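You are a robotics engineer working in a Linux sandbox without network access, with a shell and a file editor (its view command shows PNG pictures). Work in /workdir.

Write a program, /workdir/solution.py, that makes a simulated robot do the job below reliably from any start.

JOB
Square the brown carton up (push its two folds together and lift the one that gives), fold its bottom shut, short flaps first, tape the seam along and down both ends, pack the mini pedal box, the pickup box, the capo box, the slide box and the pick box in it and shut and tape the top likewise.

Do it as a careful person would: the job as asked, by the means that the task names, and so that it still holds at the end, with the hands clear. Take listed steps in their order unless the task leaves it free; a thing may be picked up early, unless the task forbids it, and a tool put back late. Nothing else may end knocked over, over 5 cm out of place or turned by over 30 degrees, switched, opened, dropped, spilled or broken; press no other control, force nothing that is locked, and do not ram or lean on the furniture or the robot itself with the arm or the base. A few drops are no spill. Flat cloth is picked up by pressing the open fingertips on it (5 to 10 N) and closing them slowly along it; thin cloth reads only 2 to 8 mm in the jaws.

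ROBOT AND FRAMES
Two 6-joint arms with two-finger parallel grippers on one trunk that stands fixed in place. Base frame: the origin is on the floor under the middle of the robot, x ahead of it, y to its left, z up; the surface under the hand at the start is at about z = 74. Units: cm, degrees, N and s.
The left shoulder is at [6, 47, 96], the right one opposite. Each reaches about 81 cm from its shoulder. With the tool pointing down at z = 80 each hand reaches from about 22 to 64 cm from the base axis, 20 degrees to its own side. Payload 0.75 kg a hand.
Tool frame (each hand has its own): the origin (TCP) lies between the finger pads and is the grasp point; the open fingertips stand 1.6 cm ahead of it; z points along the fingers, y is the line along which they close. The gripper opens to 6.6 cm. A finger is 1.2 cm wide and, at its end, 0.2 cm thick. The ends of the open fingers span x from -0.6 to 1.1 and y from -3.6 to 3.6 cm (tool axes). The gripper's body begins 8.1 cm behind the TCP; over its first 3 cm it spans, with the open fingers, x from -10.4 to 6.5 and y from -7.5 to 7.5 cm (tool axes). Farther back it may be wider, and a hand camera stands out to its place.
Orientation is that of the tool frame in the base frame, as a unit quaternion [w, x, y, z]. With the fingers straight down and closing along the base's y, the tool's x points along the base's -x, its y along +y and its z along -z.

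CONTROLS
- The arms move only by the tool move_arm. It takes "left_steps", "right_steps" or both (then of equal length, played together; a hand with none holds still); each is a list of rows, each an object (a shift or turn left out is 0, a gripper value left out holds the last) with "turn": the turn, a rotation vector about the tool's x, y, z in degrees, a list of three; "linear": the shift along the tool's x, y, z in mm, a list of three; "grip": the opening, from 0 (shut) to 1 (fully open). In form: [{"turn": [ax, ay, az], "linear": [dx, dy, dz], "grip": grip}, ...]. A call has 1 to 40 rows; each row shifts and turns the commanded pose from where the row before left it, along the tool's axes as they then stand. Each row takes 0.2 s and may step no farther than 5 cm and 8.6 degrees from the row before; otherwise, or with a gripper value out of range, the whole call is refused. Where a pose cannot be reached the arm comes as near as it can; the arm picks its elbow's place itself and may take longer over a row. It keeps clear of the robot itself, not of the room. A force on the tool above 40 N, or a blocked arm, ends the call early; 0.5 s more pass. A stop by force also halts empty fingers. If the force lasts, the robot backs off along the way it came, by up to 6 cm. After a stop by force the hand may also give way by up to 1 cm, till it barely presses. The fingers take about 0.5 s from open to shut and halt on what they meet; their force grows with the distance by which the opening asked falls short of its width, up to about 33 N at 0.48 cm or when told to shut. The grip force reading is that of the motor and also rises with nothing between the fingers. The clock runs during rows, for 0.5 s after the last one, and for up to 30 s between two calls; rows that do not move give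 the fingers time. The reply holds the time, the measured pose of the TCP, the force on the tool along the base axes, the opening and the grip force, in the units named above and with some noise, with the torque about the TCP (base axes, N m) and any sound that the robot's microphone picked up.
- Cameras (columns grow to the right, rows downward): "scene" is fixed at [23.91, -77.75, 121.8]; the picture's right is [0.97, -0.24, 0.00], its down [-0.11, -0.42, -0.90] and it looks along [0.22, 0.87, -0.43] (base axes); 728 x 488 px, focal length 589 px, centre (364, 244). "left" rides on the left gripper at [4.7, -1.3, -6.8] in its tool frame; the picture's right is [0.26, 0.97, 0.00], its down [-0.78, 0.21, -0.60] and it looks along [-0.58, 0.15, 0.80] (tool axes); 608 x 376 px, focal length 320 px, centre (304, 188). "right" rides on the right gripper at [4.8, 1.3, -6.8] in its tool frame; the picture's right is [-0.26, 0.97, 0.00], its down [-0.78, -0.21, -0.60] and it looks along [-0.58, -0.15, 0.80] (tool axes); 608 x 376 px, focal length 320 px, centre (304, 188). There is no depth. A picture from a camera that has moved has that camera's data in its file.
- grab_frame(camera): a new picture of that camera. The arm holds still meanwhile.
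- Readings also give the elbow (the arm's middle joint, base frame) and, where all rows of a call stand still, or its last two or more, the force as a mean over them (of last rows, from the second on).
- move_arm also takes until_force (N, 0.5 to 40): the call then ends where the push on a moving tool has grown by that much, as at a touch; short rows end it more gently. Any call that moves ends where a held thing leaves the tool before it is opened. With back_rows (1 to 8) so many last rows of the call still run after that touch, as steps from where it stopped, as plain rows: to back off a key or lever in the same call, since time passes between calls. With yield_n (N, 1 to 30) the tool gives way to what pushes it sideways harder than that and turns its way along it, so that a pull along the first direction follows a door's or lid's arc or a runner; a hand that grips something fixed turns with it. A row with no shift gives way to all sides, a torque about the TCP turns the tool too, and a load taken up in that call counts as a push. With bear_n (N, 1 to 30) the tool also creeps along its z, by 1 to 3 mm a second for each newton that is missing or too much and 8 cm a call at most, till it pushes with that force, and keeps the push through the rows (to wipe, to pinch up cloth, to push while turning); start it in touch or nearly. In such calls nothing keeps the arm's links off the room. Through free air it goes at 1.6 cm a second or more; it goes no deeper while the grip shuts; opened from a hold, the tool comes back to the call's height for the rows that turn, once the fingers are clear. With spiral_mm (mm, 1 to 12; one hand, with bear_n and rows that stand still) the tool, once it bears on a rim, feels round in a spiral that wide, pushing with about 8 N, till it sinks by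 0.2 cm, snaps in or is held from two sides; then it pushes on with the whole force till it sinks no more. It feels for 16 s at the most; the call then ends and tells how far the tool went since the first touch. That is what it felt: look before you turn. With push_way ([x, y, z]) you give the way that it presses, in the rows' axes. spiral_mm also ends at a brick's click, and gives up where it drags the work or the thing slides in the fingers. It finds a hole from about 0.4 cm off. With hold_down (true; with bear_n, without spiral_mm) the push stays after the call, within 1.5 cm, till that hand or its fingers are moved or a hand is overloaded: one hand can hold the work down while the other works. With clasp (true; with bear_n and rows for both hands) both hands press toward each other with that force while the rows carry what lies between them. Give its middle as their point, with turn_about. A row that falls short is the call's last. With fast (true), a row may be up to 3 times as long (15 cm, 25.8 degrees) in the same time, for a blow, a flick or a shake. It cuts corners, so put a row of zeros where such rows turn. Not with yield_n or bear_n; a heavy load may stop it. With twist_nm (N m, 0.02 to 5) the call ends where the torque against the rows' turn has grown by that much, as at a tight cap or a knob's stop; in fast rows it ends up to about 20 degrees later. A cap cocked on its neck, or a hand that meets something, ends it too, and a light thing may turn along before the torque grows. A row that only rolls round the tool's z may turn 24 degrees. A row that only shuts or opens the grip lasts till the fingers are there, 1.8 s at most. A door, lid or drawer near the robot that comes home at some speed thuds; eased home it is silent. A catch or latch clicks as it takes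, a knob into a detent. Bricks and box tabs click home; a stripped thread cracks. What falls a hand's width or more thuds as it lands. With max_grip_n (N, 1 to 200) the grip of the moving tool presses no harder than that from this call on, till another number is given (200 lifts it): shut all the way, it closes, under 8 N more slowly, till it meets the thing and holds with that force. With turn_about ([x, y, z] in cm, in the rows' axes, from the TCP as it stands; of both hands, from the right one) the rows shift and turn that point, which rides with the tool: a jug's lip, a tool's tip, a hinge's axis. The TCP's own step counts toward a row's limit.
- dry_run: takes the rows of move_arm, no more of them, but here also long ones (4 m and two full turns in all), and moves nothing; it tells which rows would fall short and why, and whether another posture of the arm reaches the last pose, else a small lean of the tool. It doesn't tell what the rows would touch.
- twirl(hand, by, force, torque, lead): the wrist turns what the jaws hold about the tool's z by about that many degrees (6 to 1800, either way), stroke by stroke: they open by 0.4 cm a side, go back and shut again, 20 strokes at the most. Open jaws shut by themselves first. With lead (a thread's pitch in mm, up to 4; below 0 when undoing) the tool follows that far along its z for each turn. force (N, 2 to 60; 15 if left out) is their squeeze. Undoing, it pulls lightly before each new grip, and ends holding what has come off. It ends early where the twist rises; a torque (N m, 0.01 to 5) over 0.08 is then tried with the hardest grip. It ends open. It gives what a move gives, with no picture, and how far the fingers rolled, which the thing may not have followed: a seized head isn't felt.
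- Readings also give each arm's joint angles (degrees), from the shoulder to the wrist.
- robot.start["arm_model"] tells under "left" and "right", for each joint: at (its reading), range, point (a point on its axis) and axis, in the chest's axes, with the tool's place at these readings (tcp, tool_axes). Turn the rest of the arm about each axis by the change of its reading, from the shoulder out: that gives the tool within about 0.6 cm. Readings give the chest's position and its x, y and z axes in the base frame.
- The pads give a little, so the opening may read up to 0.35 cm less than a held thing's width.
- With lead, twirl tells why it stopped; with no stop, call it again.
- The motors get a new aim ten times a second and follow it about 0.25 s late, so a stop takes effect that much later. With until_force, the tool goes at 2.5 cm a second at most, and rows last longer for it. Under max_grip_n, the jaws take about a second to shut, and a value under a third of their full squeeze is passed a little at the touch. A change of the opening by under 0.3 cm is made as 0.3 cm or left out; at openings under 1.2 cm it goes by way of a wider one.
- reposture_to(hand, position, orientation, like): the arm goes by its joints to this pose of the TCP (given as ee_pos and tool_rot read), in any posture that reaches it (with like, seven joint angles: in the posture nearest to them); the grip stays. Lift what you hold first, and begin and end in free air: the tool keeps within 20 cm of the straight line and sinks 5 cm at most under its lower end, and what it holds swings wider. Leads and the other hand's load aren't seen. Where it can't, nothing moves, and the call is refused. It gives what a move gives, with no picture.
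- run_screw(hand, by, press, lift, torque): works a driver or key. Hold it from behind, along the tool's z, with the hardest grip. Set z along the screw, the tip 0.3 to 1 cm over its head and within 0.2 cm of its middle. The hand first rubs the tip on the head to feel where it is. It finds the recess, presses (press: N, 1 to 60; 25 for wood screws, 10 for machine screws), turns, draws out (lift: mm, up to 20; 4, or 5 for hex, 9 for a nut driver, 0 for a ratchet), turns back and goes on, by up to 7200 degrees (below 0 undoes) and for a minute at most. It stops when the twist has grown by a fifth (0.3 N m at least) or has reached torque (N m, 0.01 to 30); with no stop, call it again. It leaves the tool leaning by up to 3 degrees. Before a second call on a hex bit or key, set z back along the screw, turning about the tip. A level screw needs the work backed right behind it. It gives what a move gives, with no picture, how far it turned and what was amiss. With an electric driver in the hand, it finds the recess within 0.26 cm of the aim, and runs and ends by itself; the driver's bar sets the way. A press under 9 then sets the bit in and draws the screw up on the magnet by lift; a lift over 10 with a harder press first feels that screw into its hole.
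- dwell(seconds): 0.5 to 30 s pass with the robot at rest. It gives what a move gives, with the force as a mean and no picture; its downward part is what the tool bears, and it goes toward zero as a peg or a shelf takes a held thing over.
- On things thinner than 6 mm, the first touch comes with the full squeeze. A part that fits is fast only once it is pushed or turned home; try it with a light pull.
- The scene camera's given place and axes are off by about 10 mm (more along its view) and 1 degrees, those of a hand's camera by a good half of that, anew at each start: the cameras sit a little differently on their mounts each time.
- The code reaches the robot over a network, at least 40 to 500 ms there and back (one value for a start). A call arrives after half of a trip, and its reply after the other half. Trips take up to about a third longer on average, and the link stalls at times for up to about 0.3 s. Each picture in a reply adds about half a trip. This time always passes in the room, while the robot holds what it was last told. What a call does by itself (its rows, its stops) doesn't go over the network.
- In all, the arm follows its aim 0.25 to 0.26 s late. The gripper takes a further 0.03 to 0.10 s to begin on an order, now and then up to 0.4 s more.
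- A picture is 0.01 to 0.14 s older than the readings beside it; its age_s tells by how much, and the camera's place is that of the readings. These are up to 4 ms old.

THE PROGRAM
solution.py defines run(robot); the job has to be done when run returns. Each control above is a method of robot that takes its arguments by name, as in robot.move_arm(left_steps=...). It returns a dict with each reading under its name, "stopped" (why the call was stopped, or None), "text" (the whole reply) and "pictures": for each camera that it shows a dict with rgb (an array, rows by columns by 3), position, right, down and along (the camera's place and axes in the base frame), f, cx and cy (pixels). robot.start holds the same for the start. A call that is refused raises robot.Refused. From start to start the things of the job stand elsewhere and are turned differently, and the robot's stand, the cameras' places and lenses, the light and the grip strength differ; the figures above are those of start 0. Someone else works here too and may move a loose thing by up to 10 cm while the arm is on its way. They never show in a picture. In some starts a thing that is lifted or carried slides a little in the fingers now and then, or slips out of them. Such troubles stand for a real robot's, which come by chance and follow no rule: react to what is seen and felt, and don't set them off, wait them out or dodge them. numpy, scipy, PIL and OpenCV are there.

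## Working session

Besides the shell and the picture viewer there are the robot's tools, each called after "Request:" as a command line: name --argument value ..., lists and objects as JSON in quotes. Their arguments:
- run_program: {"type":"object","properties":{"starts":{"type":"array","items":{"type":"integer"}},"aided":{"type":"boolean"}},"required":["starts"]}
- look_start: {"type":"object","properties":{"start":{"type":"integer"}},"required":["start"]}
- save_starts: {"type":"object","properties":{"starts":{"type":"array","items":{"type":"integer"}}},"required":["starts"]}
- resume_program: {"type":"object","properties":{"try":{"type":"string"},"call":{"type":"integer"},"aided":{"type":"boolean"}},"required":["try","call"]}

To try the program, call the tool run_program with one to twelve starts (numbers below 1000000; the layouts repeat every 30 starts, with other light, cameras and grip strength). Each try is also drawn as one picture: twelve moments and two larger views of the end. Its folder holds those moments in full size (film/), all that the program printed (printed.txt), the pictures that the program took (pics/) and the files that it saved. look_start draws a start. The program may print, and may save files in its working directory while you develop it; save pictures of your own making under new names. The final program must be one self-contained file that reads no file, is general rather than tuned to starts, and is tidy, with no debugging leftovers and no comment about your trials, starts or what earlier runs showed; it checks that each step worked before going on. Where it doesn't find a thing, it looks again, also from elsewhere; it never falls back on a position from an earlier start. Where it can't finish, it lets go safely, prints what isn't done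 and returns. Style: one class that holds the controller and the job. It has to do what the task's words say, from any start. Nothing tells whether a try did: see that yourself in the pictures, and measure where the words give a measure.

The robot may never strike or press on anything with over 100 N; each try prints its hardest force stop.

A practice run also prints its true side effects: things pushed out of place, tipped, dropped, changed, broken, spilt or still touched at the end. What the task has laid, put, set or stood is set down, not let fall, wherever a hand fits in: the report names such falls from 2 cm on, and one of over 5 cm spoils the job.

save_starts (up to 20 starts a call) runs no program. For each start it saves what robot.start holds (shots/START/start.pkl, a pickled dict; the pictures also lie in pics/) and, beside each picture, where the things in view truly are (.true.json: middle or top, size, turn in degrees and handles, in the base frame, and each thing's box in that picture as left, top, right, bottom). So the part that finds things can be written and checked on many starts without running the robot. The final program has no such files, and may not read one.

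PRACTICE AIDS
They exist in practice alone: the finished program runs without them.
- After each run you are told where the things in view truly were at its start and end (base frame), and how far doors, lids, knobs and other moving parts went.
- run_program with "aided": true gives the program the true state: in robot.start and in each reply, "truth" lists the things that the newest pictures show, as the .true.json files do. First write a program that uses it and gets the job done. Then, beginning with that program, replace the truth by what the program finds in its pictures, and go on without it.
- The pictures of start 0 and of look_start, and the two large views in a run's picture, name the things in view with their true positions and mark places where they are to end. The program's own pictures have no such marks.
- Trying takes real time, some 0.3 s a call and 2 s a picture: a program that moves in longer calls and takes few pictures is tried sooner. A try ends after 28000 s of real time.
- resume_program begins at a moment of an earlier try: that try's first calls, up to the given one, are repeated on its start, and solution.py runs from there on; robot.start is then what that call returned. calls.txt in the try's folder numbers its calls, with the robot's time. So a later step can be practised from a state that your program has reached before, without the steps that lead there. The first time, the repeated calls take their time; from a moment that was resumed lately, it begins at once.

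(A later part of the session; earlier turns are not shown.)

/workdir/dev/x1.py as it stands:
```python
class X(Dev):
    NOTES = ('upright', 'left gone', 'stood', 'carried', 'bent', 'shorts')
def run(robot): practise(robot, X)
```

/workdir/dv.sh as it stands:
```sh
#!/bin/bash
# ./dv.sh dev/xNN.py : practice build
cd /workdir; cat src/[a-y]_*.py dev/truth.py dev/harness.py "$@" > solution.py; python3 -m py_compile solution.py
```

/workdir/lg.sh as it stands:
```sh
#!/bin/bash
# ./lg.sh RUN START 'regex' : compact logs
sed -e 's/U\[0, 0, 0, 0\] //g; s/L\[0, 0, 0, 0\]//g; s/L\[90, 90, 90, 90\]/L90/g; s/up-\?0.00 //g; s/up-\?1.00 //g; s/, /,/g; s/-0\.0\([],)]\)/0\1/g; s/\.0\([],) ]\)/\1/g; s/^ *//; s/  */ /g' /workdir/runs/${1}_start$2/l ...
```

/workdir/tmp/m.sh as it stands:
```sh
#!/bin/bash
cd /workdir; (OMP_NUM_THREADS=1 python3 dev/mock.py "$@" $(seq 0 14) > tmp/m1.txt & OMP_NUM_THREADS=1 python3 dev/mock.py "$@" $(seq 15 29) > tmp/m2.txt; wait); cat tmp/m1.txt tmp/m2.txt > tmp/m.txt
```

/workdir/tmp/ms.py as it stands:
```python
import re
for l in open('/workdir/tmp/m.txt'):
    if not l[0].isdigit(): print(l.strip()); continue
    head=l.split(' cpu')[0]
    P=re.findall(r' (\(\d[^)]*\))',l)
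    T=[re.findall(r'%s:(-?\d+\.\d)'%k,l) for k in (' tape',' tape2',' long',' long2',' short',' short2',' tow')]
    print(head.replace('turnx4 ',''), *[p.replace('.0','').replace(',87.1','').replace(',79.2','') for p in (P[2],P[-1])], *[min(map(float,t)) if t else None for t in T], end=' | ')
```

Request:
resume_program --try "071_start94" --call 325 --aided true

```text
start 94: the program ran to its end; ended at 1035 s after 84 calls; force stops 0; side effects: none; picture: runs/074_start94/film.png
truly, at the start (base frame, cm): mini pedal box middle [53.7, 16.9, 76.6], turned 96.0 degrees; brown carton inside top [33.5, -13.9, 82.3], turned -70.0 degrees; pickup box middle [52.4, 30.8, 76.0], turned 96.0 degrees; capo box middle [63.2, 14.8, 75.6], turned 94.0 degrees; slide box middle [62.1, 25.5, 76.0], turned 94.0 degrees; pick box middle [61.2, 35.3, 75.4], turned 97.0 degrees; brown carton left wall middle [36.7, -9.5, 74.8], turned to 2.0 degrees (shut 90.0, open 0.0); brown carton left bottom flap middle [28.5, -12.6, 74.8], turned to 0.0 degrees (shut 90.0, open 0.0); brown carton front bottom flap middle [29.2, -15.5, 74.2], turned to 0.0 degrees (shut 90.0, open 0.0); blue order tray middle [57.6, 24.5, 74.6], turned 6.0 degrees; brown carton left top flap middle [44.9, -6.5, 74.8], turned to 0.0 degrees (shut 90.0, open 0.0); brown carton front top flap middle [46.3, -9.2, 74.2], turned to 0.0 degrees (shut 90.0, open 0.0); brown carton back wall middle [43.2, -27.4, 75.1], turned to 178.0 degrees (shut 90.0, open 0.0); brown carton back bottom flap middle [34.7, -30.5, 75.1], turned to 0.0 degrees (shut 90.0, open 0.0); brown carton back top flap middle [51.8, -24.2, 75.1], turned to 0.0 degrees (shut 90.0, open 0.0); brown carton right bottom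 flap middle [36.1, -33.2, 74.5], turned to -0.0 degrees (shut 90.0, open 0.0)
truly, at the end (base frame, cm): brown carton middle [38.5, -34.5, 79.2], turned -168.0 degrees; mini pedal box middle [36.7, -28.8, 76.6], turned 102.0 degrees; pickup box middle [43.1, -27.6, 76.3], turned -78.0 degrees; capo box middle [37.2, -28.7, 80.0], turned -78.0 degrees; pick box middle [61.2, 35.3, 75.4], turned 97.0 degrees; brown carton front top flap middle [39.1, -37.1, 87.4], turned to -40.6 degrees (shut 90.0, open 0.0); brown carton right top flap middle [25.7, -29.0, 88.0], turned to -0.0 degrees (shut 90.0, open 0.0); brown carton back top flap middle [34.8, -18.6, 88.4], turned to 0.2 degrees (shut 90.0, open 0.0); brown carton left top flap middle [47.6, -24.1, 88.0], turned to 0.0 degrees (shut 90.0, open 0.0); brown carton right wall middle [25.7, -28.9, 79.3], turned to 89.4 degrees (shut 90.0, open 0.0); brown carton back wall middle [34.8, -18.5, 79.3], turned to 90.6 degrees (shut 90.0, open 0.0); brown carton left wall middle [47.6, -24.1, 79.3], turned to 89.4 degrees (shut 90.0, open 0.0); brown carton front bottom flap middle [37.6, -30.5, 74.2], turned to 90.1 degrees (shut 90.0, open 0.0); brown carton right bottom flap middle [29.7, -28.0, 74.6], turned to 89.8 degrees (shut 90.0, open 0.0); brown carton left bottom flap middle [43.6, -25.0, 74.6], turned to 89.8 degrees (shut 90.0, open 0.0); brown carton back bottom flap middle [35.7, -22.5, 74.2], turned to 89.8 degrees (shut 90.0, open 0.0)
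truly, parts that move: brown carton left wall turns from 90 (shut) to 0 (open) degrees: 2 at the start, 2 to 89.4 on the way, 89.4 at the end; brown carton left bottom flap turns from 90 (shut) to 0 (open) degrees: 0 at the start, 0 to 89.8 on the way, 89.8 at the end; brown carton front bottom flap turns from 90 (shut) to 0 (open) degrees: 0 at the start, 0 to 90.1 on the way, 90.1 at the end; brown carton left top flap turns from 90 (shut) to 0 (open) degrees: 0 at the start, 0 to 0 on the way, 0 at the end; brown carton front top flap turns from 90 (shut) to 0 (open) degrees: 0 at the start, -40.6 to 0 on the way, -40.6 at the end; brown carton back wall turns from 90 (shut) to 0 (open) degrees: 178 at the start, 90.6 to 178 on the way, 90.6 at the end; brown carton back bottom flap turns from 90 (shut) to 0 (open) degrees: 0 at the start, 0 to 89.8 on the way, 89.8 at the end; brown carton back top flap turns from 90 (shut) to 0 (open) degrees: 0 at the start, 0 to 0.2 on the way, 0.2 at the end
While trying to pack the mini pedal box: the mini pedal box lies on another face.
Giving up, as enough. Not done: pack the pick box; raise the long flap again; fold the short top flaps; fold the long top flaps; tape the top; put the tape gun back
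```

```bash
cd /workdir; ./lg.sh 074 94 | cut -c1-150 | head -24
```

```text
328 pedal close mini pedal box (37.2,-6.2,76.2,40) (1.1,0,-0.4,-1) t90 
331 pedal gripped the mini pedal box 4.37 e [-0.6,0.7,1.1] [0,0,-0.1] F [6,-1,2] [1,3,7] 
332 pedal WITHDRAW <run_path>.Trouble: the mini pedal box lies on another face
337 pedal down mini pedal box e [0,0,0] [0,-0.2,0.1] F [5,-1,0] [2,3,3] 
343 pedal see (36.9,-26.7,79.2,12) sh90 U[-40,-2,3,0] L90 like 0.33 TRUE (36.6,-26.5,79.3,12) sh91 U[-41,0,0,0] L90 
345 pedal box mini pedal box (37,-7.3,76.2,38) (0.6,-0.4,-0.4,-2) t90 
348 pedal close mini pedal box (36.5,-7.6,76.2,40) (0.1,-0.7,-0.4,-0) t90 
351 pedal gripped the mini pedal box 4.79 e [-0.2,0,-0.1] [0.3,0,0] F [3,-6,8] [-4,-2,-2] 
355 pedal down mini pedal box e [0.1,-0.1,0.4] [0.4,0,0] F [-5,6,2] [-3,-1,-1] 
360 pedal box mini pedal box (32.6,0.5,76.2,2) (0.6,0,0,-0) t0 
363 pedal close mini pedal box (32.4,0.5,76.2,1) (0.4,0,0,-1) t0 
366 pedal gripped the mini pedal box 5.15 e [0,0,0.2] [0,0,0] F [3,0,-2] [2,6,9] 
369 pedal check [197 197 110 117] [573 573 627 475] [0 0 1 1] (0.2,-0.1,0,-0) 
371 pedal down mini pedal box e [0,0,0.4] [0,-0.1,0.1] F [4,0,-1] [2,2,3] 
375 pedal box mini pedal box (36.9,-28.9,76.6,102) (0.2,-0.1,0,-0) t0 
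379 capo close capo box (63.8,14.7,75.6,-87) (0.6,-0.1,0,-1) t0 
382 capo gripped the capo box 3.98 e [0,0.1,0] [-0.1,0,0] F [-20,6,4] [7,2,0] 
386 capo down capo box e [0.1,-0.6,0.2] [-0.2,0,0] F [-7,9,11] [5,1,0] 
390 capo box capo box (32.9,-1.3,75.2,31) (0.3,0,0,-0) t0 
393 capo close capo box (32.9,-1.2,75.2,31) (0.3,0.1,0,-0) t0 
396 capo gripped the capo box 3.72 e [0.1,0.1,-0.1] [0,-0.2,-0.1] F [5,-2,3] [-1,0,6] 
399 capo check [280 280 128 110] [802 802 500 781] [0 0 1 1] (0.2,-0.1,0,-0) 
401 capo down capo box e [0,0.1,-0.1] [0.2,-0.1,0.1] F [4,-1,2] [1,2,8] 
405 capo box capo box (37.4,-28.8,79.9,102) (0.2,-0.1,-0.1,0) t0 
```

```bash
cd /workdir
tmp/m.sh -v >/dev/null 2>&1; python3 tmp/ms.py | cut -c1-220 | tail -22; ./dv.sh dev/x1.py
```

```text
0 ok 980s (38,-14,-40) (39,-14,-45) 1.1 0.9 1.0 1.0 1.0 0.9 1.1 | 1 ok 980s (38,-14,-40) (39,-14,-45) 1.1 0.9 1.0 1.0 1.0 0.9 1.1 | 2 ok 955s (37,-14,-40) (39,-14,-45) 1.1 0.9 1.0 1.0 1.0 0.9 1.1 | 3 ok 956s (37,-14,-40)
```

Request:
run_program --starts '[114,115,116,117,118,119,124,133,143,136,132,130]' --aided true

```text
start 114: the program ran to its end; ended at 1175 s after 518 calls; force stops 0; side effects: none; picture: runs/075_start114/film.png
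truly, at the start (base frame, cm): brown carton middle [35.8, -1.5, 74.2], turned -91.0 degrees; mini pedal box middle [40.1, 35.3, 76.6], turned -91.0 degrees; brown carton inside top [31.3, -1.4, 82.3], turned -91.0 degrees; pickup box middle [40.0, 21.3, 76.0], turned -91.0 degrees; capo box middle [31.0, 38.4, 75.6], turned -93.0 degrees; slide box middle [30.8, 27.6, 76.0], turned -93.0 degrees; pick box middle [30.7, 17.8, 75.4], turned -90.0 degrees; blue order tray middle [35.4, 28.2, 74.6], turned 179.0 degrees; brown carton left bottom flap middle [27.1, 1.7, 74.8], turned to 0.0 degrees (shut 90.0, open 0.0); brown carton front bottom flap middle [26.7, -1.3, 74.2], turned to 0.0 degrees (shut 90.0, open 0.0); brown carton left wall middle [35.9, 1.6, 74.8], turned to 2.0 degrees (shut 90.0, open 0.0); brown carton left top flap middle [44.6, 1.4, 74.8], turned to 0.0 degrees (shut 90.0, open 0.0); brown carton back bottom flap middle [26.3, -17.3, 75.1], turned to 0.0 degrees (shut 90.0, open 0.0); brown carton back wall middle [35.5, -17.4, 75.1], turned to 178.0 degrees (shut 90.0, open 0.0); brown carton front top flap middle [44.9, -1.6, 74.2], turned to 0.0 degrees (shut 90.0, open 0.0); brown carton back top flap middle [44.6, -17.6, 75.1], turned to 0.0 degrees (shut 90.0, open 0.0)
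truly, at the end (base frame, cm): brown carton middle [33.7, -19.1, 79.2], turned 133.0 degrees; brown carton front top flap middle [36.7, -16.4, 84.3], turned to 90.3 degrees (shut 90.0, open 0.0); brown carton left top flap middle [44.5, -18.8, 83.9], turned to 90.0 degrees (shut 90.0, open 0.0); red tape gun middle [41.6, -38.1, 76.9], turned -1.0 degrees; brown carton left wall middle [47.3, -21.8, 79.2], turned to 89.6 degrees (shut 90.0, open 0.0); blue order tray middle [35.5, 28.3, 74.6], turned 179.0 degrees; brown carton back top flap middle [42.7, -10.7, 84.3], turned to 90.3 degrees (shut 90.0, open 0.0); brown carton right top flap middle [34.9, -8.3, 83.9], turned to 90.0 degrees (shut 90.0, open 0.0); brown carton back wall middle [45.7, -8.0, 79.2], turned to 90.4 degrees (shut 90.0, open 0.0); brown carton right wall middle [32.1, -5.3, 79.2], turned to 89.6 degrees (shut 90.0, open 0.0)
truly, parts that move: brown carton left bottom flap turns from 90 (shut) to 0 (open) degrees: 0 at the start, 0 to 152.9 on the way, 89.7 at the end; brown carton front bottom flap turns from 90 (shut) to 0 (open) degrees: 0 at the start, 0 to 90.8 on the way, 90.1 at the end; brown carton left wall turns from 90 (shut) to 0 (open) degrees: 2 at the start, 2 to 135 on the way, 89.6 at the end; brown carton left top flap turns from 90 (shut) to 0 (open) degrees: 0 at the start, 0 to 136.8 on the way, 90 at the end; brown carton back bottom flap turns from 90 (shut) to 0 (open) degrees: 0 at the start, -8.7 to 90.6 on the way, 90.1 at the end; brown carton back wall turns from 90 (shut) to 0 (open) degrees: 178 at the start, 45 to 178 on the way, 90.4 at the end; brown carton front top flap turns from 90 (shut) to 0 (open) degrees: 0 at the start, -85.8 to 90.8 on the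 way, 90.3 at the end; brown carton back top flap turns from 90 (shut) to 0 (open) degrees: 0 at the start, -5.8 to 90.8 on the way, 90.3 at the end
  tape ###############|
While trying to turn the carton over: the carton seems to have moved.
While trying to tape the top: the tape gun seems to have moved.
  tape2 ...............|
  tape2 ...............|
  tape2 ...............|
  tape2 ###############|
The carton is packed and taped shut.
['home:515'] end 1175 s, real 1511, cpu 154

start 115: the program ran to its end; ended at 1175 s after 517 calls; force stops 0; side effects: none; picture: runs/075_start115/film.png
truly, at the start (base frame, cm): brown carton middle [40.0, -14.0, 74.2], turned -90.0 degrees; mini pedal box middle [31.3, 21.1, 76.6], turned 61.0 degrees; brown carton inside top [35.5, -14.0, 82.3], turned -90.0 degrees; pickup box middle [38.0, 33.4, 76.0], turned 61.0 degrees; capo box middle [37.9, 14.0, 75.6], turned 59.0 degrees; slide box middle [43.1, 23.5, 76.0], turned 59.0 degrees; pick box middle [47.8, 32.1, 75.4], turned 62.0 degrees; brown carton left bottom flap middle [31.3, -11.0, 74.8], turned to 0.0 degrees (shut 90.0, open 0.0); brown carton left wall middle [40.0, -11.0, 74.8], turned to 2.0 degrees (shut 90.0, open 0.0); brown carton front bottom flap middle [30.9, -14.0, 74.2], turned to 0.0 degrees (shut 90.0, open 0.0); brown carton left top flap middle [48.7, -11.0, 74.8], turned to 0.0 degrees (shut 90.0, open 0.0); blue order tray middle [38.8, 25.2, 74.6], turned -29.0 degrees; brown carton front top flap middle [49.1, -14.0, 74.2], turned to 0.0 degrees (shut 90.0, open 0.0); brown carton back bottom flap middle [30.9, -30.0, 75.1], turned to 0.0 degrees (shut 90.0, open 0.0); brown carton back wall middle [40.0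, -30.0, 75.1], turned to 178.0 degrees (shut 90.0, open 0.0); brown carton back top flap middle [49.1, -30.0, 75.1], turned to 0.0 degrees (shut 90.0, open 0.0)
truly, at the end (base frame, cm): brown carton middle [33.1, -19.2, 79.2], turned 134.0 degrees; brown carton front top flap middle [36.0, -16.3, 84.3], turned to 90.3 degrees (shut 90.0, open 0.0); brown carton left top flap middle [43.9, -18.5, 83.9], turned to 90.0 degrees (shut 90.0, open 0.0); red tape gun middle [43.0, -48.6, 76.9], turned 6.0 degrees; brown carton left wall middle [46.8, -21.4, 79.2], turned to 89.3 degrees (shut 90.0, open 0.0); blue order tray middle [38.8, 25.2, 74.6], turned -29.0 degrees; brown carton back top flap middle [41.8, -10.5, 84.3], turned to 90.3 degrees (shut 90.0, open 0.0); brown carton right top flap middle [34.0, -8.3, 83.9], turned to 90.0 degrees (shut 90.0, open 0.0); brown carton back wall middle [44.7, -7.6, 79.2], turned to 90.7 degrees (shut 90.0, open 0.0); brown carton right wall middle [31.1, -5.4, 79.2], turned to 89.3 degrees (shut 90.0, open 0.0); brown carton back bottom flap middle [41.8, -10.5, 74.2], turned to 90.0 degrees (shut 90.0, open 0.0)
truly, parts that move: brown carton left bottom flap turns from 90 (shut) to 0 (open) degrees: 0 at the start, 0 to 152.5 on the way, 89.8 at the end; brown carton left wall turns from 90 (shut) to 0 (open) degrees: 2 at the start, 2 to 135 on the way, 89.3 at the end; brown carton front bottom flap turns from 90 (shut) to 0 (open) degrees: 0 at the start, 0 to 90.9 on the way, 90 at the end; brown carton left top flap turns from 90 (shut) to 0 (open) degrees: 0 at the start, 0 to 136.9 on the way, 90 at the end; brown carton front top flap turns from 90 (shut) to 0 (open) degrees: 0 at the start, -80.3 to 90.7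 on the way, 90.3 at the end; brown carton back bottom flap turns from 90 (shut) to 0 (open) degrees: 0 at the start, -6.4 to 90.9 on the way, 90 at the end; brown carton back wall turns from 90 (shut) to 0 (open) degrees: 178 at the start, 45 to 178 on the way, 90.7 at the end; brown carton back top flap turns from 90 (shut) to 0 (open) degrees: 0 at the start, -7.8 to 90.7 on the way, 90.3 at the end
  tape ###############|
  tape2 ###############|
The carton is packed and taped shut.
['home:514'] end 1175 s, real 1430, cpu 143

start 116: the program ran to its end; ended at 1175 s after 509 calls; force stops 0; side effects: none; picture: runs/075_start116/film.png
truly, at the start (base frame, cm): mini pedal box middle [48.7, 33.0, 76.6], turned -19.0 degrees; brown carton inside top [31.8, -11.7, 82.3], turned -71.0 degrees; pickup box middle [62.0, 28.4, 76.0], turned -19.0 degrees; capo box middle [42.9, 25.2, 75.6], turned -21.0 degrees; slide box middle [53.1, 21.7, 76.0], turned -21.0 degrees; pick box middle [62.3, 18.5, 75.4], turned -18.0 degrees; brown carton left wall middle [35.0, -7.4, 74.8], turned to 2.0 degrees (shut 90.0, open 0.0); brown carton left bottom flap middle [26.7, -10.2, 74.8], turned to 0.0 degrees (shut 90.0, open 0.0); brown carton front bottom flap middle [27.3, -13.2, 74.2], turned to 0.0 degrees (shut 90.0, open 0.0); brown carton left top flap middle [43.3, -4.6, 74.8], turned to 0.0 degrees (shut 90.0, open 0.0); brown carton front top flap middle [44.7, -7.4, 74.2], turned to 0.0 degrees (shut 90.0, open 0.0); brown carton back wall middle [41.1, -25.4, 75.1], turned to 178.0 degrees (shut 90.0, open 0.0); brown carton back bottom flap middle [32.4, -28.3, 75.1], turned to 0.0 degrees (shut 90.0, open 0.0); blue order tray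 middle [54.0, 26.2, 74.6], turned -109.0 degrees; brown carton back top flap middle [49.7, -22.5, 75.1], turned to 0.0 degrees (shut 90.0, open 0.0); brown carton right bottom flap middle [33.8, -31.1, 74.5], turned to -0.0 degrees (shut 90.0, open 0.0)
truly, at the end (base frame, cm): brown carton middle [33.5, -19.1, 79.2], turned 131.0 degrees; brown carton front top flap middle [36.5, -16.4, 84.3], turned to 90.2 degrees (shut 90.0, open 0.0); brown carton left top flap middle [44.3, -19.0, 83.9], turned to 90.0 degrees (shut 90.0, open 0.0); red tape gun middle [43.1, -42.7, 76.9], turned 14.0 degrees; brown carton left wall middle [47.0, -22.1, 79.2], turned to 89.6 degrees (shut 90.0, open 0.0); brown carton back top flap middle [42.7, -10.9, 84.3], turned to 90.3 degrees (shut 90.0, open 0.0); brown carton right top flap middle [34.9, -8.3, 83.9], turned to 90.0 degrees (shut 90.0, open 0.0); blue order tray middle [54.0, 26.2, 74.6], turned -109.0 degrees; brown carton back wall middle [45.7, -8.2, 79.2], turned to 90.4 degrees (shut 90.0, open 0.0); brown carton right wall middle [32.2, -5.2, 79.2], turned to 89.6 degrees (shut 90.0, open 0.0)
truly, parts that move: brown carton left wall turns from 90 (shut) to 0 (open) degrees: 2 at the start, 2 to 135 on the way, 89.6 at the end; brown carton left bottom flap turns from 90 (shut) to 0 (open) degrees: 0 at the start, 0 to 153.5 on the way, 89.7 at the end; brown carton front bottom flap turns from 90 (shut) to 0 (open) degrees: 0 at the start, 0 to 91.2 on the way, 90.2 at the end; brown carton left top flap turns from 90 (shut) to 0 (open) degrees: 0 at the start, 0 to 136.9 on the way, 90 at the end; brown carton front top flap turns from 90 (shut) to 0 (open) degrees: 0 at the start, -83.6 to 90.7 on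 the way, 90.2 at the end; brown carton back wall turns from 90 (shut) to 0 (open) degrees: 178 at the start, 45 to 178 on the way, 90.4 at the end; brown carton back bottom flap turns from 90 (shut) to 0 (open) degrees: 0 at the start, -5.4 to 91 on the way, 90.1 at the end; brown carton back top flap turns from 90 (shut) to 0 (open) degrees: 0 at the start, -6.1 to 90.7 on the way, 90.3 at the end
  tape ##########.####|
  tape ###############|
  tape2 ###############|
The carton is packed and taped shut.
['home:506'] end 1175 s, real 1496, cpu 141

start 117: the program ran to its end; ended at 1378 s after 591 calls; force stops 0; side effects: none; picture: runs/075_start117/film.png
truly, at the start (base frame, cm): brown carton middle [36.3, -15.2, 74.2], turned -76.0 degrees; mini pedal box middle [42.8, 16.2, 76.6], turned 117.0 degrees; brown carton inside top [32.0, -16.3, 82.3], turned -76.0 degrees; pickup box middle [36.5, 28.7, 76.0], turned 117.0 degrees; capo box middle [52.3, 17.7, 75.6], turned 115.0 degrees; slide box middle [47.5, 27.4, 76.0], turned 115.0 degrees; pick box middle [43.0, 36.1, 75.4], turned 118.0 degrees; brown carton left wall middle [35.6, -12.3, 74.8], turned to 2.0 degrees (shut 90.0, open 0.0); brown carton left bottom flap middle [27.1, -14.5, 74.8], turned to 0.0 degrees (shut 90.0, open 0.0); brown carton left top flap middle [44.0, -10.1, 74.8], turned to 0.0 degrees (shut 90.0, open 0.0); brown carton front bottom flap middle [27.5, -17.5, 74.2], turned to 0.0 degrees (shut 90.0, open 0.0); brown carton front top flap middle [45.2, -12.9, 74.2], turned to 0.0 degrees (shut 90.0, open 0.0); brown carton back wall middle [40.3, -30.7, 75.1], turned to 178.0 degrees (shut 90.0, open 0.0); blue order tray middle [43.6, 24.7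, 74.6], turned 27.0 degrees; brown carton back bottom flap middle [31.5, -33.0, 75.1], turned to 0.0 degrees (shut 90.0, open 0.0); brown carton back top flap middle [49.2, -28.4, 75.1], turned to 0.0 degrees (shut 90.0, open 0.0)
truly, at the end (base frame, cm): brown carton middle [32.8, -19.8, 79.2], turned 135.0 degrees; mini pedal box middle [37.0, -15.1, 76.7], turned -134.0 degrees; pickup box middle [41.3, -19.8, 76.3], turned -134.0 degrees; capo box middle [37.2, -15.5, 80.1], turned -134.0 degrees; pick box middle [37.3, -15.6, 82.3], turned -136.0 degrees; brown carton front top flap middle [30.7, -22.0, 87.0], turned to -48.3 degrees (shut 90.0, open 0.0); brown carton left top flap middle [46.6, -21.9, 88.0], turned to 0.0 degrees (shut 90.0, open 0.0); brown carton left wall middle [46.6, -21.9, 79.3], turned to 90.7 degrees (shut 90.0, open 0.0); blue order tray middle [43.6, 24.7, 74.6], turned 27.0 degrees; brown carton back top flap middle [44.4, -8.3, 88.4], turned to 0.3 degrees (shut 90.0, open 0.0); brown carton right top flap middle [30.7, -6.2, 88.0], turned to -0.0 degrees (shut 90.0, open 0.0); brown carton left bottom flap middle [43.8, -19.0, 74.6], turned to 89.7 degrees (shut 90.0, open 0.0); brown carton front bottom flap middle [35.7, -16.9, 74.2], turned to 89.9 degrees (shut 90.0, open 0.0); brown carton back wall middle [44.5, -8.3, 79.3], turned to 89.3 degrees (shut 90.0, open 0.0); brown carton right wall middle [30.7, -6.2, 79.3], turned to 90.7 degrees (shut 90.0, open 0.0); red tape gun middle [48.2, -64.0, 76.9], turned 2.0 degrees
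truly, parts that move: brown carton left wall turns from 90 (shut) to 0 (open) degrees: 2 at the start, 2 to 135 on the way, 90.7 at the end; brown carton left bottom flap turns from 90 (shut) to 0 (open) degrees: 0 at the start, 0 to 153.1 on the way, 89.7 at the end; brown carton left top flap turns from 90 (shut) to 0 (open) degrees: 0 at the start, 0 to 0 on the way, 0 at the end; brown carton front bottom flap turns from 90 (shut) to 0 (open) degrees: 0 at the start, 0 to 90.9 on the way, 89.9 at the end; brown carton front top flap turns from 90 (shut) to 0 (open) degrees: 0 at the start, -82.7 to 2.2 on the way, -48.3 at the end; brown carton back wall turns from 90 (shut) to 0 (open) degrees: 178 at the start, 45 to 178 on the way, 89.3 at the end; brown carton back bottom flap turns from 90 (shut) to 0 (open) degrees: 0 at the start, -6.9 to 91.1 on the way, 89.9 at the end; brown carton back top flap turns from 90 (shut) to 0 (open) degrees: 0 at the start, -6.8 to 2.5 on the way, 0.3 at the end
  tape #########..####|
  tape ###############|
While trying to pack the mini pedal box: what the right hand held has slipped out.
While trying to raise the long flap again: the right arm cannot follow its path.
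While trying to raise the long flap again: the right arm cannot follow its path.
While trying to raise the long flap again: the right arm cannot follow its path.
While trying to raise the long flap again: the right arm cannot follow its path.
While trying to raise the long flap again: the right arm cannot follow its path.
While trying to raise the long flap again: the right arm cannot follow its path.
While trying to raise the long flap again: the right arm cannot follow its path.
While trying to raise the long flap again: the right arm cannot follow its path.
While trying to raise the long flap again: the right arm cannot follow its path.
While trying to raise the long flap again: the right arm cannot follow its path.
While trying to raise the long flap again: the right arm cannot follow its path.
While trying to raise the long flap again: the right arm cannot follow its path.
Giving up, as 12 tries to raise the long flap again were in vain. Not done: raise the long flap again; fold the short top flaps; fold the long top flaps; tape the top; put the tape gun back
['tow:420'] end 1378 s, real 1645, cpu 170

start 118: the program ran to its end; ended at 1188 s after 484 calls; force stops 0; side effects: none; picture: runs/075_start118/film.png
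truly, at the start (base frame, cm): brown carton middle [40.0, -19.0, 74.2], turned -90.0 degrees; mini pedal box middle [49.9, 19.6, 76.6], turned -144.0 degrees; brown carton inside top [35.5, -19.0, 82.3], turned -90.0 degrees; pickup box middle [38.5, 11.4, 76.0], turned -144.0 degrees; capo box middle [47.0, 28.8, 75.6], turned -146.0 degrees; slide box middle [38.2, 22.5, 76.0], turned -146.0 degrees; pick box middle [30.3, 16.8, 75.4], turned -143.0 degrees; brown carton left bottom flap middle [31.3, -16.0, 74.8], turned to 0.0 degrees (shut 90.0, open 0.0); brown carton front bottom flap middle [30.9, -19.0, 74.2], turned to 0.0 degrees (shut 90.0, open 0.0); brown carton left wall middle [40.0, -16.0, 74.8], turned to 2.0 degrees (shut 90.0, open 0.0); brown carton left top flap middle [48.7, -16.0, 74.8], turned to 0.0 degrees (shut 90.0, open 0.0); blue order tray middle [41.4, 19.1, 74.6], turned 126.0 degrees; brown carton front top flap middle [49.1, -19.0, 74.2], turned to 0.0 degrees (shut 90.0, open 0.0); brown carton back bottom flap middle [30.9, -35.0, 75.1], turned to 0.0 degrees (shut 90.0, open 0.0); brown carton back wall middle [40.0, -35.0, 75.1], turned to 178.0 degrees (shut 90.0, open 0.0); brown carton back top flap middle [49.1, -35.0, 75.1], turned to 0.0 degrees (shut 90.0, open 0.0)
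truly, at the end (base frame, cm): brown carton middle [33.9, -19.1, 79.2], turned 133.0 degrees; brown carton front top flap middle [36.9, -16.3, 84.3], turned to 90.2 degrees (shut 90.0, open 0.0); brown carton left top flap middle [44.7, -18.8, 83.9], turned to 90.0 degrees (shut 90.0, open 0.0); brown carton left wall middle [47.5, -21.8, 79.2], turned to 89.6 degrees (shut 90.0, open 0.0); red tape gun middle [43.2, -52.9, 76.9], turned 3.0 degrees; brown carton back top flap middle [42.9, -10.7, 84.3], turned to 90.3 degrees (shut 90.0, open 0.0); brown carton right top flap middle [35.1, -8.3, 83.9], turned to 90.0 degrees (shut 90.0, open 0.0); blue order tray middle [41.4, 19.1, 74.6], turned 126.0 degrees; brown carton back wall middle [45.9, -8.0, 79.2], turned to 90.4 degrees (shut 90.0, open 0.0); brown carton right wall middle [32.4, -5.3, 79.2], turned to 89.6 degrees (shut 90.0, open 0.0); brown carton back bottom flap middle [42.9, -10.7, 74.2], turned to 90.0 degrees (shut 90.0, open 0.0); carton leaflet middle [68.0, -21.0, 87.3], turned -90.0 degrees
truly, parts that move: brown carton left bottom flap turns from 90 (shut) to 0 (open) degrees: 0 at the start, 0 to 152.7 on the way, 89.8 at the end; brown carton front bottom flap turns from 90 (shut) to 0 (open) degrees: 0 at the start, 0 to 91 on the way, 90 at the end; brown carton left wall turns from 90 (shut) to 0 (open) degrees: 2 at the start, 2 to 135.1 on the way, 89.6 at the end; brown carton left top flap turns from 90 (shut) to 0 (open) degrees: 0 at the start, 0 to 136.8 on the way, 90 at the end; brown carton front top flap turns from 90 (shut) to 0 (open) degrees: 0 at the start, -82.9 to 90.9 on the way, 90.2 at the end; brown carton back bottom flap turns from 90 (shut) to 0 (open) degrees: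 0 at the start, -6.9 to 90.8 on the way, 90 at the end; brown carton back wall turns from 90 (shut) to 0 (open) degrees: 178 at the start, 45 to 178 on the way, 90.4 at the end; brown carton back top flap turns from 90 (shut) to 0 (open) degrees: 0 at the start, -7.5 to 90.8 on the way, 90.3 at the end
  tape ###############|
While trying to pack the capo box: what the right hand held has slipped out.
  tape2 ###############|
The carton is packed and taped shut.
['home:481'] end 1188 s, real 1496, cpu 144

start 119: the program ran to its end; ended at 1262 s after 530 calls; force stops 1, the hardest at 40 N; side effects: none; picture: runs/075_start119/film.png
truly, at the start (base frame, cm): mini pedal box middle [57.8, 31.6, 76.6], turned -146.0 degrees; brown carton inside top [35.5, -9.0, 82.3], turned -90.0 degrees; pickup box middle [46.3, 23.8, 76.0], turned -146.0 degrees; capo box middle [55.2, 40.9, 75.6], turned -148.0 degrees; slide box middle [46.2, 34.9, 76.0], turned -148.0 degrees; pick box middle [38.1, 29.4, 75.4], turned -145.0 degrees; blue order tray middle [49.3, 31.4, 74.6], turned 124.0 degrees; brown carton left bottom flap middle [31.3, -6.0, 74.8], turned to 0.0 degrees (shut 90.0, open 0.0); brown carton front bottom flap middle [30.9, -9.0, 74.2], turned to 0.0 degrees (shut 90.0, open 0.0); brown carton left wall middle [40.0, -6.0, 74.8], turned to 2.0 degrees (shut 90.0, open 0.0); brown carton left top flap middle [48.7, -6.0, 74.8], turned to 0.0 degrees (shut 90.0, open 0.0); brown carton back bottom flap middle [30.9, -25.0, 75.1], turned to 0.0 degrees (shut 90.0, open 0.0); brown carton front top flap middle [49.1, -9.0, 74.2], turned to 0.0 degrees (shut 90.0, open 0.0); brown carton back wall middle [40.0, -25.0, 75.1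], turned to 178.0 degrees (shut 90.0, open 0.0); brown carton right bottom flap middle [31.3, -28.0, 74.5], turned to -0.0 degrees (shut 90.0, open 0.0); brown carton right wall middle [40.0, -28.0, 74.5], turned to 2.0 degrees (shut 90.0, open 0.0)
truly, at the end (base frame, cm): brown carton middle [33.3, -19.3, 79.2], turned 132.0 degrees; brown carton front top flap middle [36.3, -16.6, 84.3], turned to 90.3 degrees (shut 90.0, open 0.0); brown carton left top flap middle [44.1, -19.2, 83.9], turned to 90.0 degrees (shut 90.0, open 0.0); red tape gun middle [42.5, -44.2, 76.9], turned -11.0 degrees; brown carton left wall middle [46.8, -22.2, 79.2], turned to 89.8 degrees (shut 90.0, open 0.0); brown carton back top flap middle [42.5, -11.1, 84.3], turned to 90.3 degrees (shut 90.0, open 0.0); blue order tray middle [49.3, 31.4, 74.6], turned 124.0 degrees; brown carton right top flap middle [34.7, -8.5, 83.9], turned to 90.0 degrees (shut 90.0, open 0.0); brown carton front bottom flap middle [36.3, -16.6, 74.2], turned to 90.0 degrees (shut 90.0, open 0.0); brown carton back wall middle [45.5, -8.4, 79.2], turned to 90.2 degrees (shut 90.0, open 0.0); brown carton right wall middle [32.0, -5.5, 79.2], turned to 89.8 degrees (shut 90.0, open 0.0)
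truly, parts that move: brown carton left bottom flap turns from 90 (shut) to 0 (open) degrees: 0 at the start, 0 to 153.4 on the way, 89.7 at the end; brown carton front bottom flap turns from 90 (shut) to 0 (open) degrees: 0 at the start, 0 to 91.2 on the way, 90 at the end; brown carton left wall turns from 90 (shut) to 0 (open) degrees: 2 at the start, 2 to 135 on the way, 89.8 at the end; brown carton left top flap turns from 90 (shut) to 0 (open) degrees: 0 at the start, 0 to 136.9 on the way, 90 at the end; brown carton back bottom flap turns from 90 (shut) to 0 (open) degrees: 0 at the start, -7.1 to 91.1 on the way, 90.1 at the end; brown carton front top flap turns from 90 (shut) to 0 (open) degrees: 0 at the start, -83 to 90.9 on the way, 90.3 at the end; brown carton back wall turns from 90 (shut) to 0 (open) degrees: 178 at the start, 45 to 178 on the way, 90.2 at the end; brown carton right bottom flap turns from 90 (shut) to 0 (open) degrees: -0 at the start, -0 to 142.8 on the way, 89.8 at the end
While trying to square the carton up: stopped in row 1 (right hand): the force on the tool passed its limit at 40 N (the readings are from after the stop); the commanded pose is now the measured one.
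  tape ###############|
While trying to pack the capo box: the capo box is not between the fingers.
  tape2 ###############|
The carton is packed and taped shut.
['home:527'] end 1262 s, real 1534, cpu 144

start 124: the program ran to its end; ended at 1410 s after 569 calls; force stops 0; side effects: none; picture: runs/075_start124/film.png
truly, at the start (base frame, cm): mini pedal box middle [53.7, 16.9, 76.6], turned 96.0 degrees; brown carton inside top [33.5, -13.9, 82.3], turned -70.0 degrees; pickup box middle [52.4, 30.8, 76.0], turned 96.0 degrees; capo box middle [63.2, 14.8, 75.6], turned 94.0 degrees; slide box middle [62.1, 25.5, 76.0], turned 94.0 degrees; pick box middle [61.2, 35.3, 75.4], turned 97.0 degrees; brown carton left bottom flap middle [28.5, -12.6, 74.8], turned to 0.0 degrees (shut 90.0, open 0.0); blue order tray middle [57.6, 24.5, 74.6], turned 6.0 degrees; brown carton front bottom flap middle [29.2, -15.5, 74.2], turned to 0.0 degrees (shut 90.0, open 0.0); brown carton left wall middle [36.7, -9.5, 74.8], turned to 2.0 degrees (shut 90.0, open 0.0); brown carton left top flap middle [44.9, -6.5, 74.8], turned to 0.0 degrees (shut 90.0, open 0.0); brown carton front top flap middle [46.3, -9.2, 74.2], turned to 0.0 degrees (shut 90.0, open 0.0); brown carton back bottom flap middle [34.7, -30.5, 75.1], turned to 0.0 degrees (shut 90.0, open 0.0); brown carton back wall middle [43.2, -27.4, 75.1], turned to 178.0 degrees (shut 90.0, open 0.0); brown carton right bottom flap middle [36.1, -33.2, 74.5], turned to -0.0 degrees (shut 90.0, open 0.0); brown carton right wall middle [44.3, -30.2, 74.5], turned to 2.0 degrees (shut 90.0, open 0.0)
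truly, at the end (base frame, cm): brown carton middle [32.9, -19.5, 79.2], turned 135.0 degrees; brown carton front top flap middle [35.8, -16.7, 84.3], turned to 90.3 degrees (shut 90.0, open 0.0); brown carton left top flap middle [43.7, -18.9, 83.9], turned to 90.0 degrees (shut 90.0, open 0.0); red tape gun middle [44.6, -46.3, 76.9], turned 12.0 degrees; brown carton left wall middle [46.6, -21.7, 79.2], turned to 89.7 degrees (shut 90.0, open 0.0); brown carton back top flap middle [41.6, -10.9, 84.3], turned to 90.3 degrees (shut 90.0, open 0.0); brown carton right top flap middle [33.7, -8.7, 83.9], turned to 90.0 degrees (shut 90.0, open 0.0); brown carton front bottom flap middle [35.8, -16.7, 74.2], turned to 90.0 degrees (shut 90.0, open 0.0); brown carton back wall middle [44.5, -8.0, 79.2], turned to 90.3 degrees (shut 90.0, open 0.0); brown carton right wall middle [30.9, -5.8, 79.2], turned to 89.7 degrees (shut 90.0, open 0.0); blue order tray middle [57.6, 24.5, 74.6], turned 6.0 degrees
truly, parts that move: brown carton left bottom flap turns from 90 (shut) to 0 (open) degrees: 0 at the start, 0 to 149.3 on the way, 89.7 at the end; brown carton front bottom flap turns from 90 (shut) to 0 (open) degrees: 0 at the start, 0 to 91.8 on the way, 90 at the end; brown carton left wall turns from 90 (shut) to 0 (open) degrees: 2 at the start, 2 to 135 on the way, 89.7 at the end; brown carton left top flap turns from 90 (shut) to 0 (open) degrees: 0 at the start, 0 to 136.9 on the way, 90 at the end; brown carton front top flap turns from 90 (shut) to 0 (open) degrees: 0 at the start, -82.8 to 90.9 on the way, 90.3 at the end; brown carton back bottom flap turns from 90 (shut) to 0 (open) degrees: 0 at the start, -8 to 91.8 on the way, 90.1 at the end; brown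 carton back wall turns from 90 (shut) to 0 (open) degrees: 178 at the start, 45 to 178 on the way, 90.3 at the end; brown carton right bottom flap turns from 90 (shut) to 0 (open) degrees: -0 at the start, -0 to 142.8 on the way, 89.8 at the end
  tape ..............#|
  tape ..............#|
  tape ..............#|
  tape ###############|
  tape2 ###############|
The carton is packed and taped shut.
['home:566'] end 1410 s, real 1659, cpu 162

start 133: the program ran to its end; ended at 1281 s after 512 calls; force stops 0; side effects: none; picture: runs/075_start133/film.png
truly, at the start (base frame, cm): brown carton middle [35.0, -14.0, 74.2], turned -90.0 degrees; mini pedal box middle [41.5, 22.2, 76.6], turned 72.0 degrees; brown carton inside top [30.5, -14.0, 82.3], turned -90.0 degrees; pickup box middle [45.8, 35.5, 76.0], turned 72.0 degrees; capo box middle [49.4, 16.5, 75.6], turned 70.0 degrees; slide box middle [52.7, 26.8, 76.0], turned 70.0 degrees; pick box middle [55.7, 36.1, 75.4], turned 73.0 degrees; brown carton left wall middle [35.0, -11.0, 74.8], turned to 2.0 degrees (shut 90.0, open 0.0); brown carton left bottom flap middle [26.3, -11.0, 74.8], turned to 0.0 degrees (shut 90.0, open 0.0); brown carton left top flap middle [43.7, -11.0, 74.8], turned to 0.0 degrees (shut 90.0, open 0.0); brown carton front bottom flap middle [25.9, -14.0, 74.2], turned to 0.0 degrees (shut 90.0, open 0.0); brown carton front top flap middle [44.1, -14.0, 74.2], turned to 0.0 degrees (shut 90.0, open 0.0); brown carton back wall middle [35.0, -30.0, 75.1], turned to 178.0 degrees (shut 90.0, open 0.0); carton leaflet middle [63.0, -16.0, 87.3], turned -90.0 degrees; brown carton back bottom flap middle [25.9, -30.0, 75.1], turned to 0.0 degrees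 (shut 90.0, open 0.0); brown carton back top flap middle [44.1, -30.0, 75.1], turned to 0.0 degrees (shut 90.0, open 0.0)
truly, at the end (base frame, cm): brown carton middle [31.5, -19.6, 79.2], turned 129.0 degrees; brown carton left top flap middle [42.3, -19.9, 83.9], turned to 90.0 degrees (shut 90.0, open 0.0); brown carton front top flap middle [34.6, -17.0, 84.3], turned to 90.3 degrees (shut 90.0, open 0.0); red tape gun middle [37.9, -46.4, 76.9], turned 13.0 degrees; brown carton left wall middle [44.9, -23.1, 79.2], turned to 89.8 degrees (shut 90.0, open 0.0); brown carton back top flap middle [41.0, -11.8, 84.3], turned to 90.3 degrees (shut 90.0, open 0.0); brown carton right top flap middle [33.3, -8.9, 83.9], turned to 90.0 degrees (shut 90.0, open 0.0); blue order tray middle [48.1, 27.6, 74.6], turned -18.0 degrees; brown carton back wall middle [44.2, -9.2, 79.2], turned to 90.2 degrees (shut 90.0, open 0.0); brown carton right wall middle [30.8, -5.7, 79.2], turned to 89.8 degrees (shut 90.0, open 0.0); carton leaflet middle [63.0, -16.0, 87.3], turned -90.0 degrees
truly, parts that move: brown carton left wall turns from 90 (shut) to 0 (open) degrees: 2 at the start, 2 to 135 on the way, 89.8 at the end; brown carton left bottom flap turns from 90 (shut) to 0 (open) degrees: 0 at the start, 0 to 153.2 on the way, 89.7 at the end; brown carton left top flap turns from 90 (shut) to 0 (open) degrees: 0 at the start, 0 to 136.9 on the way, 90 at the end; brown carton front bottom flap turns from 90 (shut) to 0 (open) degrees: 0 at the start, 0 to 91.2 on the way, 90.1 at the end; brown carton front top flap turns from 90 (shut) to 0 (open) degrees: 0 at the start, -81.6 to 91.1 on the way, 90.3 at the end; brown carton back wall turns from 90 (shut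) to 0 (open) degrees: 178 at the start, 45 to 178 on the way, 90.2 at the end; brown carton back bottom flap turns from 90 (shut) to 0 (open) degrees: 0 at the start, -6.3 to 91.3 on the way, 90 at the end; brown carton back top flap turns from 90 (shut) to 0 (open) degrees: 0 at the start, -8.8 to 91.1 on the way, 90.3 at the end
  tape ###############|
While trying to turn the carton over: the carton seems to have moved.
  tape2 ###############|
The carton is packed and taped shut.
['home:509'] end 1281 s, real 1504, cpu 139

start 143: the program ran to its end; ended at 1163 s after 502 calls; force stops 0; side effects: none; picture: runs/075_start143/film.png
truly, at the start (base frame, cm): mini pedal box middle [43.4, 16.4, 76.6], turned 149.0 degrees; brown carton inside top [30.5, -14.0, 82.3], turned -90.0 degrees; pickup box middle [31.4, 23.5, 76.0], turned 149.0 degrees; capo box middle [50.7, 22.7, 75.6], turned 147.0 degrees; slide box middle [41.4, 28.3, 76.0], turned 147.0 degrees; pick box middle [33.0, 33.3, 75.4], turned 150.0 degrees; blue order tray middle [39.6, 24.0, 74.6], turned 59.0 degrees; brown carton left wall middle [35.0, -11.0, 74.8], turned to 2.0 degrees (shut 90.0, open 0.0); brown carton left bottom flap middle [26.3, -11.0, 74.8], turned to 0.0 degrees (shut 90.0, open 0.0); brown carton left top flap middle [43.7, -11.0, 74.8], turned to 0.0 degrees (shut 90.0, open 0.0); brown carton front bottom flap middle [25.9, -14.0, 74.2], turned to 0.0 degrees (shut 90.0, open 0.0); brown carton front top flap middle [44.1, -14.0, 74.2], turned to 0.0 degrees (shut 90.0, open 0.0); brown carton back wall middle [35.0, -30.0, 75.1], turned to 178.0 degrees (shut 90.0, open 0.0); brown carton back bottom flap middle [25.9, -30.0, 75.1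], turned to 0.0 degrees (shut 90.0, open 0.0); brown carton back top flap middle [44.1, -30.0, 75.1], turned to 0.0 degrees (shut 90.0, open 0.0); carton leaflet middle [63.0, -16.0, 87.3], turned -90.0 degrees
truly, at the end (base frame, cm): brown carton middle [30.8, -20.5, 79.2], turned 131.0 degrees; brown carton left top flap middle [41.6, -20.5, 83.9], turned to 90.0 degrees (shut 90.0, open 0.0); brown carton front top flap middle [33.9, -17.8, 84.3], turned to 90.2 degrees (shut 90.0, open 0.0); red tape gun middle [38.4, -48.4, 76.9], turned 6.0 degrees; brown carton left wall middle [44.2, -23.6, 79.2], turned to 89.5 degrees (shut 90.0, open 0.0); brown carton back top flap middle [40.0, -12.4, 84.3], turned to 90.3 degrees (shut 90.0, open 0.0); blue order tray middle [39.6, 24.0, 74.6], turned 59.0 degrees; brown carton right top flap middle [32.3, -9.7, 83.9], turned to 90.0 degrees (shut 90.0, open 0.0); brown carton front bottom flap middle [33.9, -17.8, 74.2], turned to 90.0 degrees (shut 90.0, open 0.0); brown carton back wall middle [43.1, -9.7, 79.2], turned to 90.5 degrees (shut 90.0, open 0.0); brown carton right wall middle [29.7, -6.6, 79.2], turned to 89.5 degrees (shut 90.0, open 0.0); carton leaflet middle [63.0, -16.0, 87.3], turned -90.0 degrees
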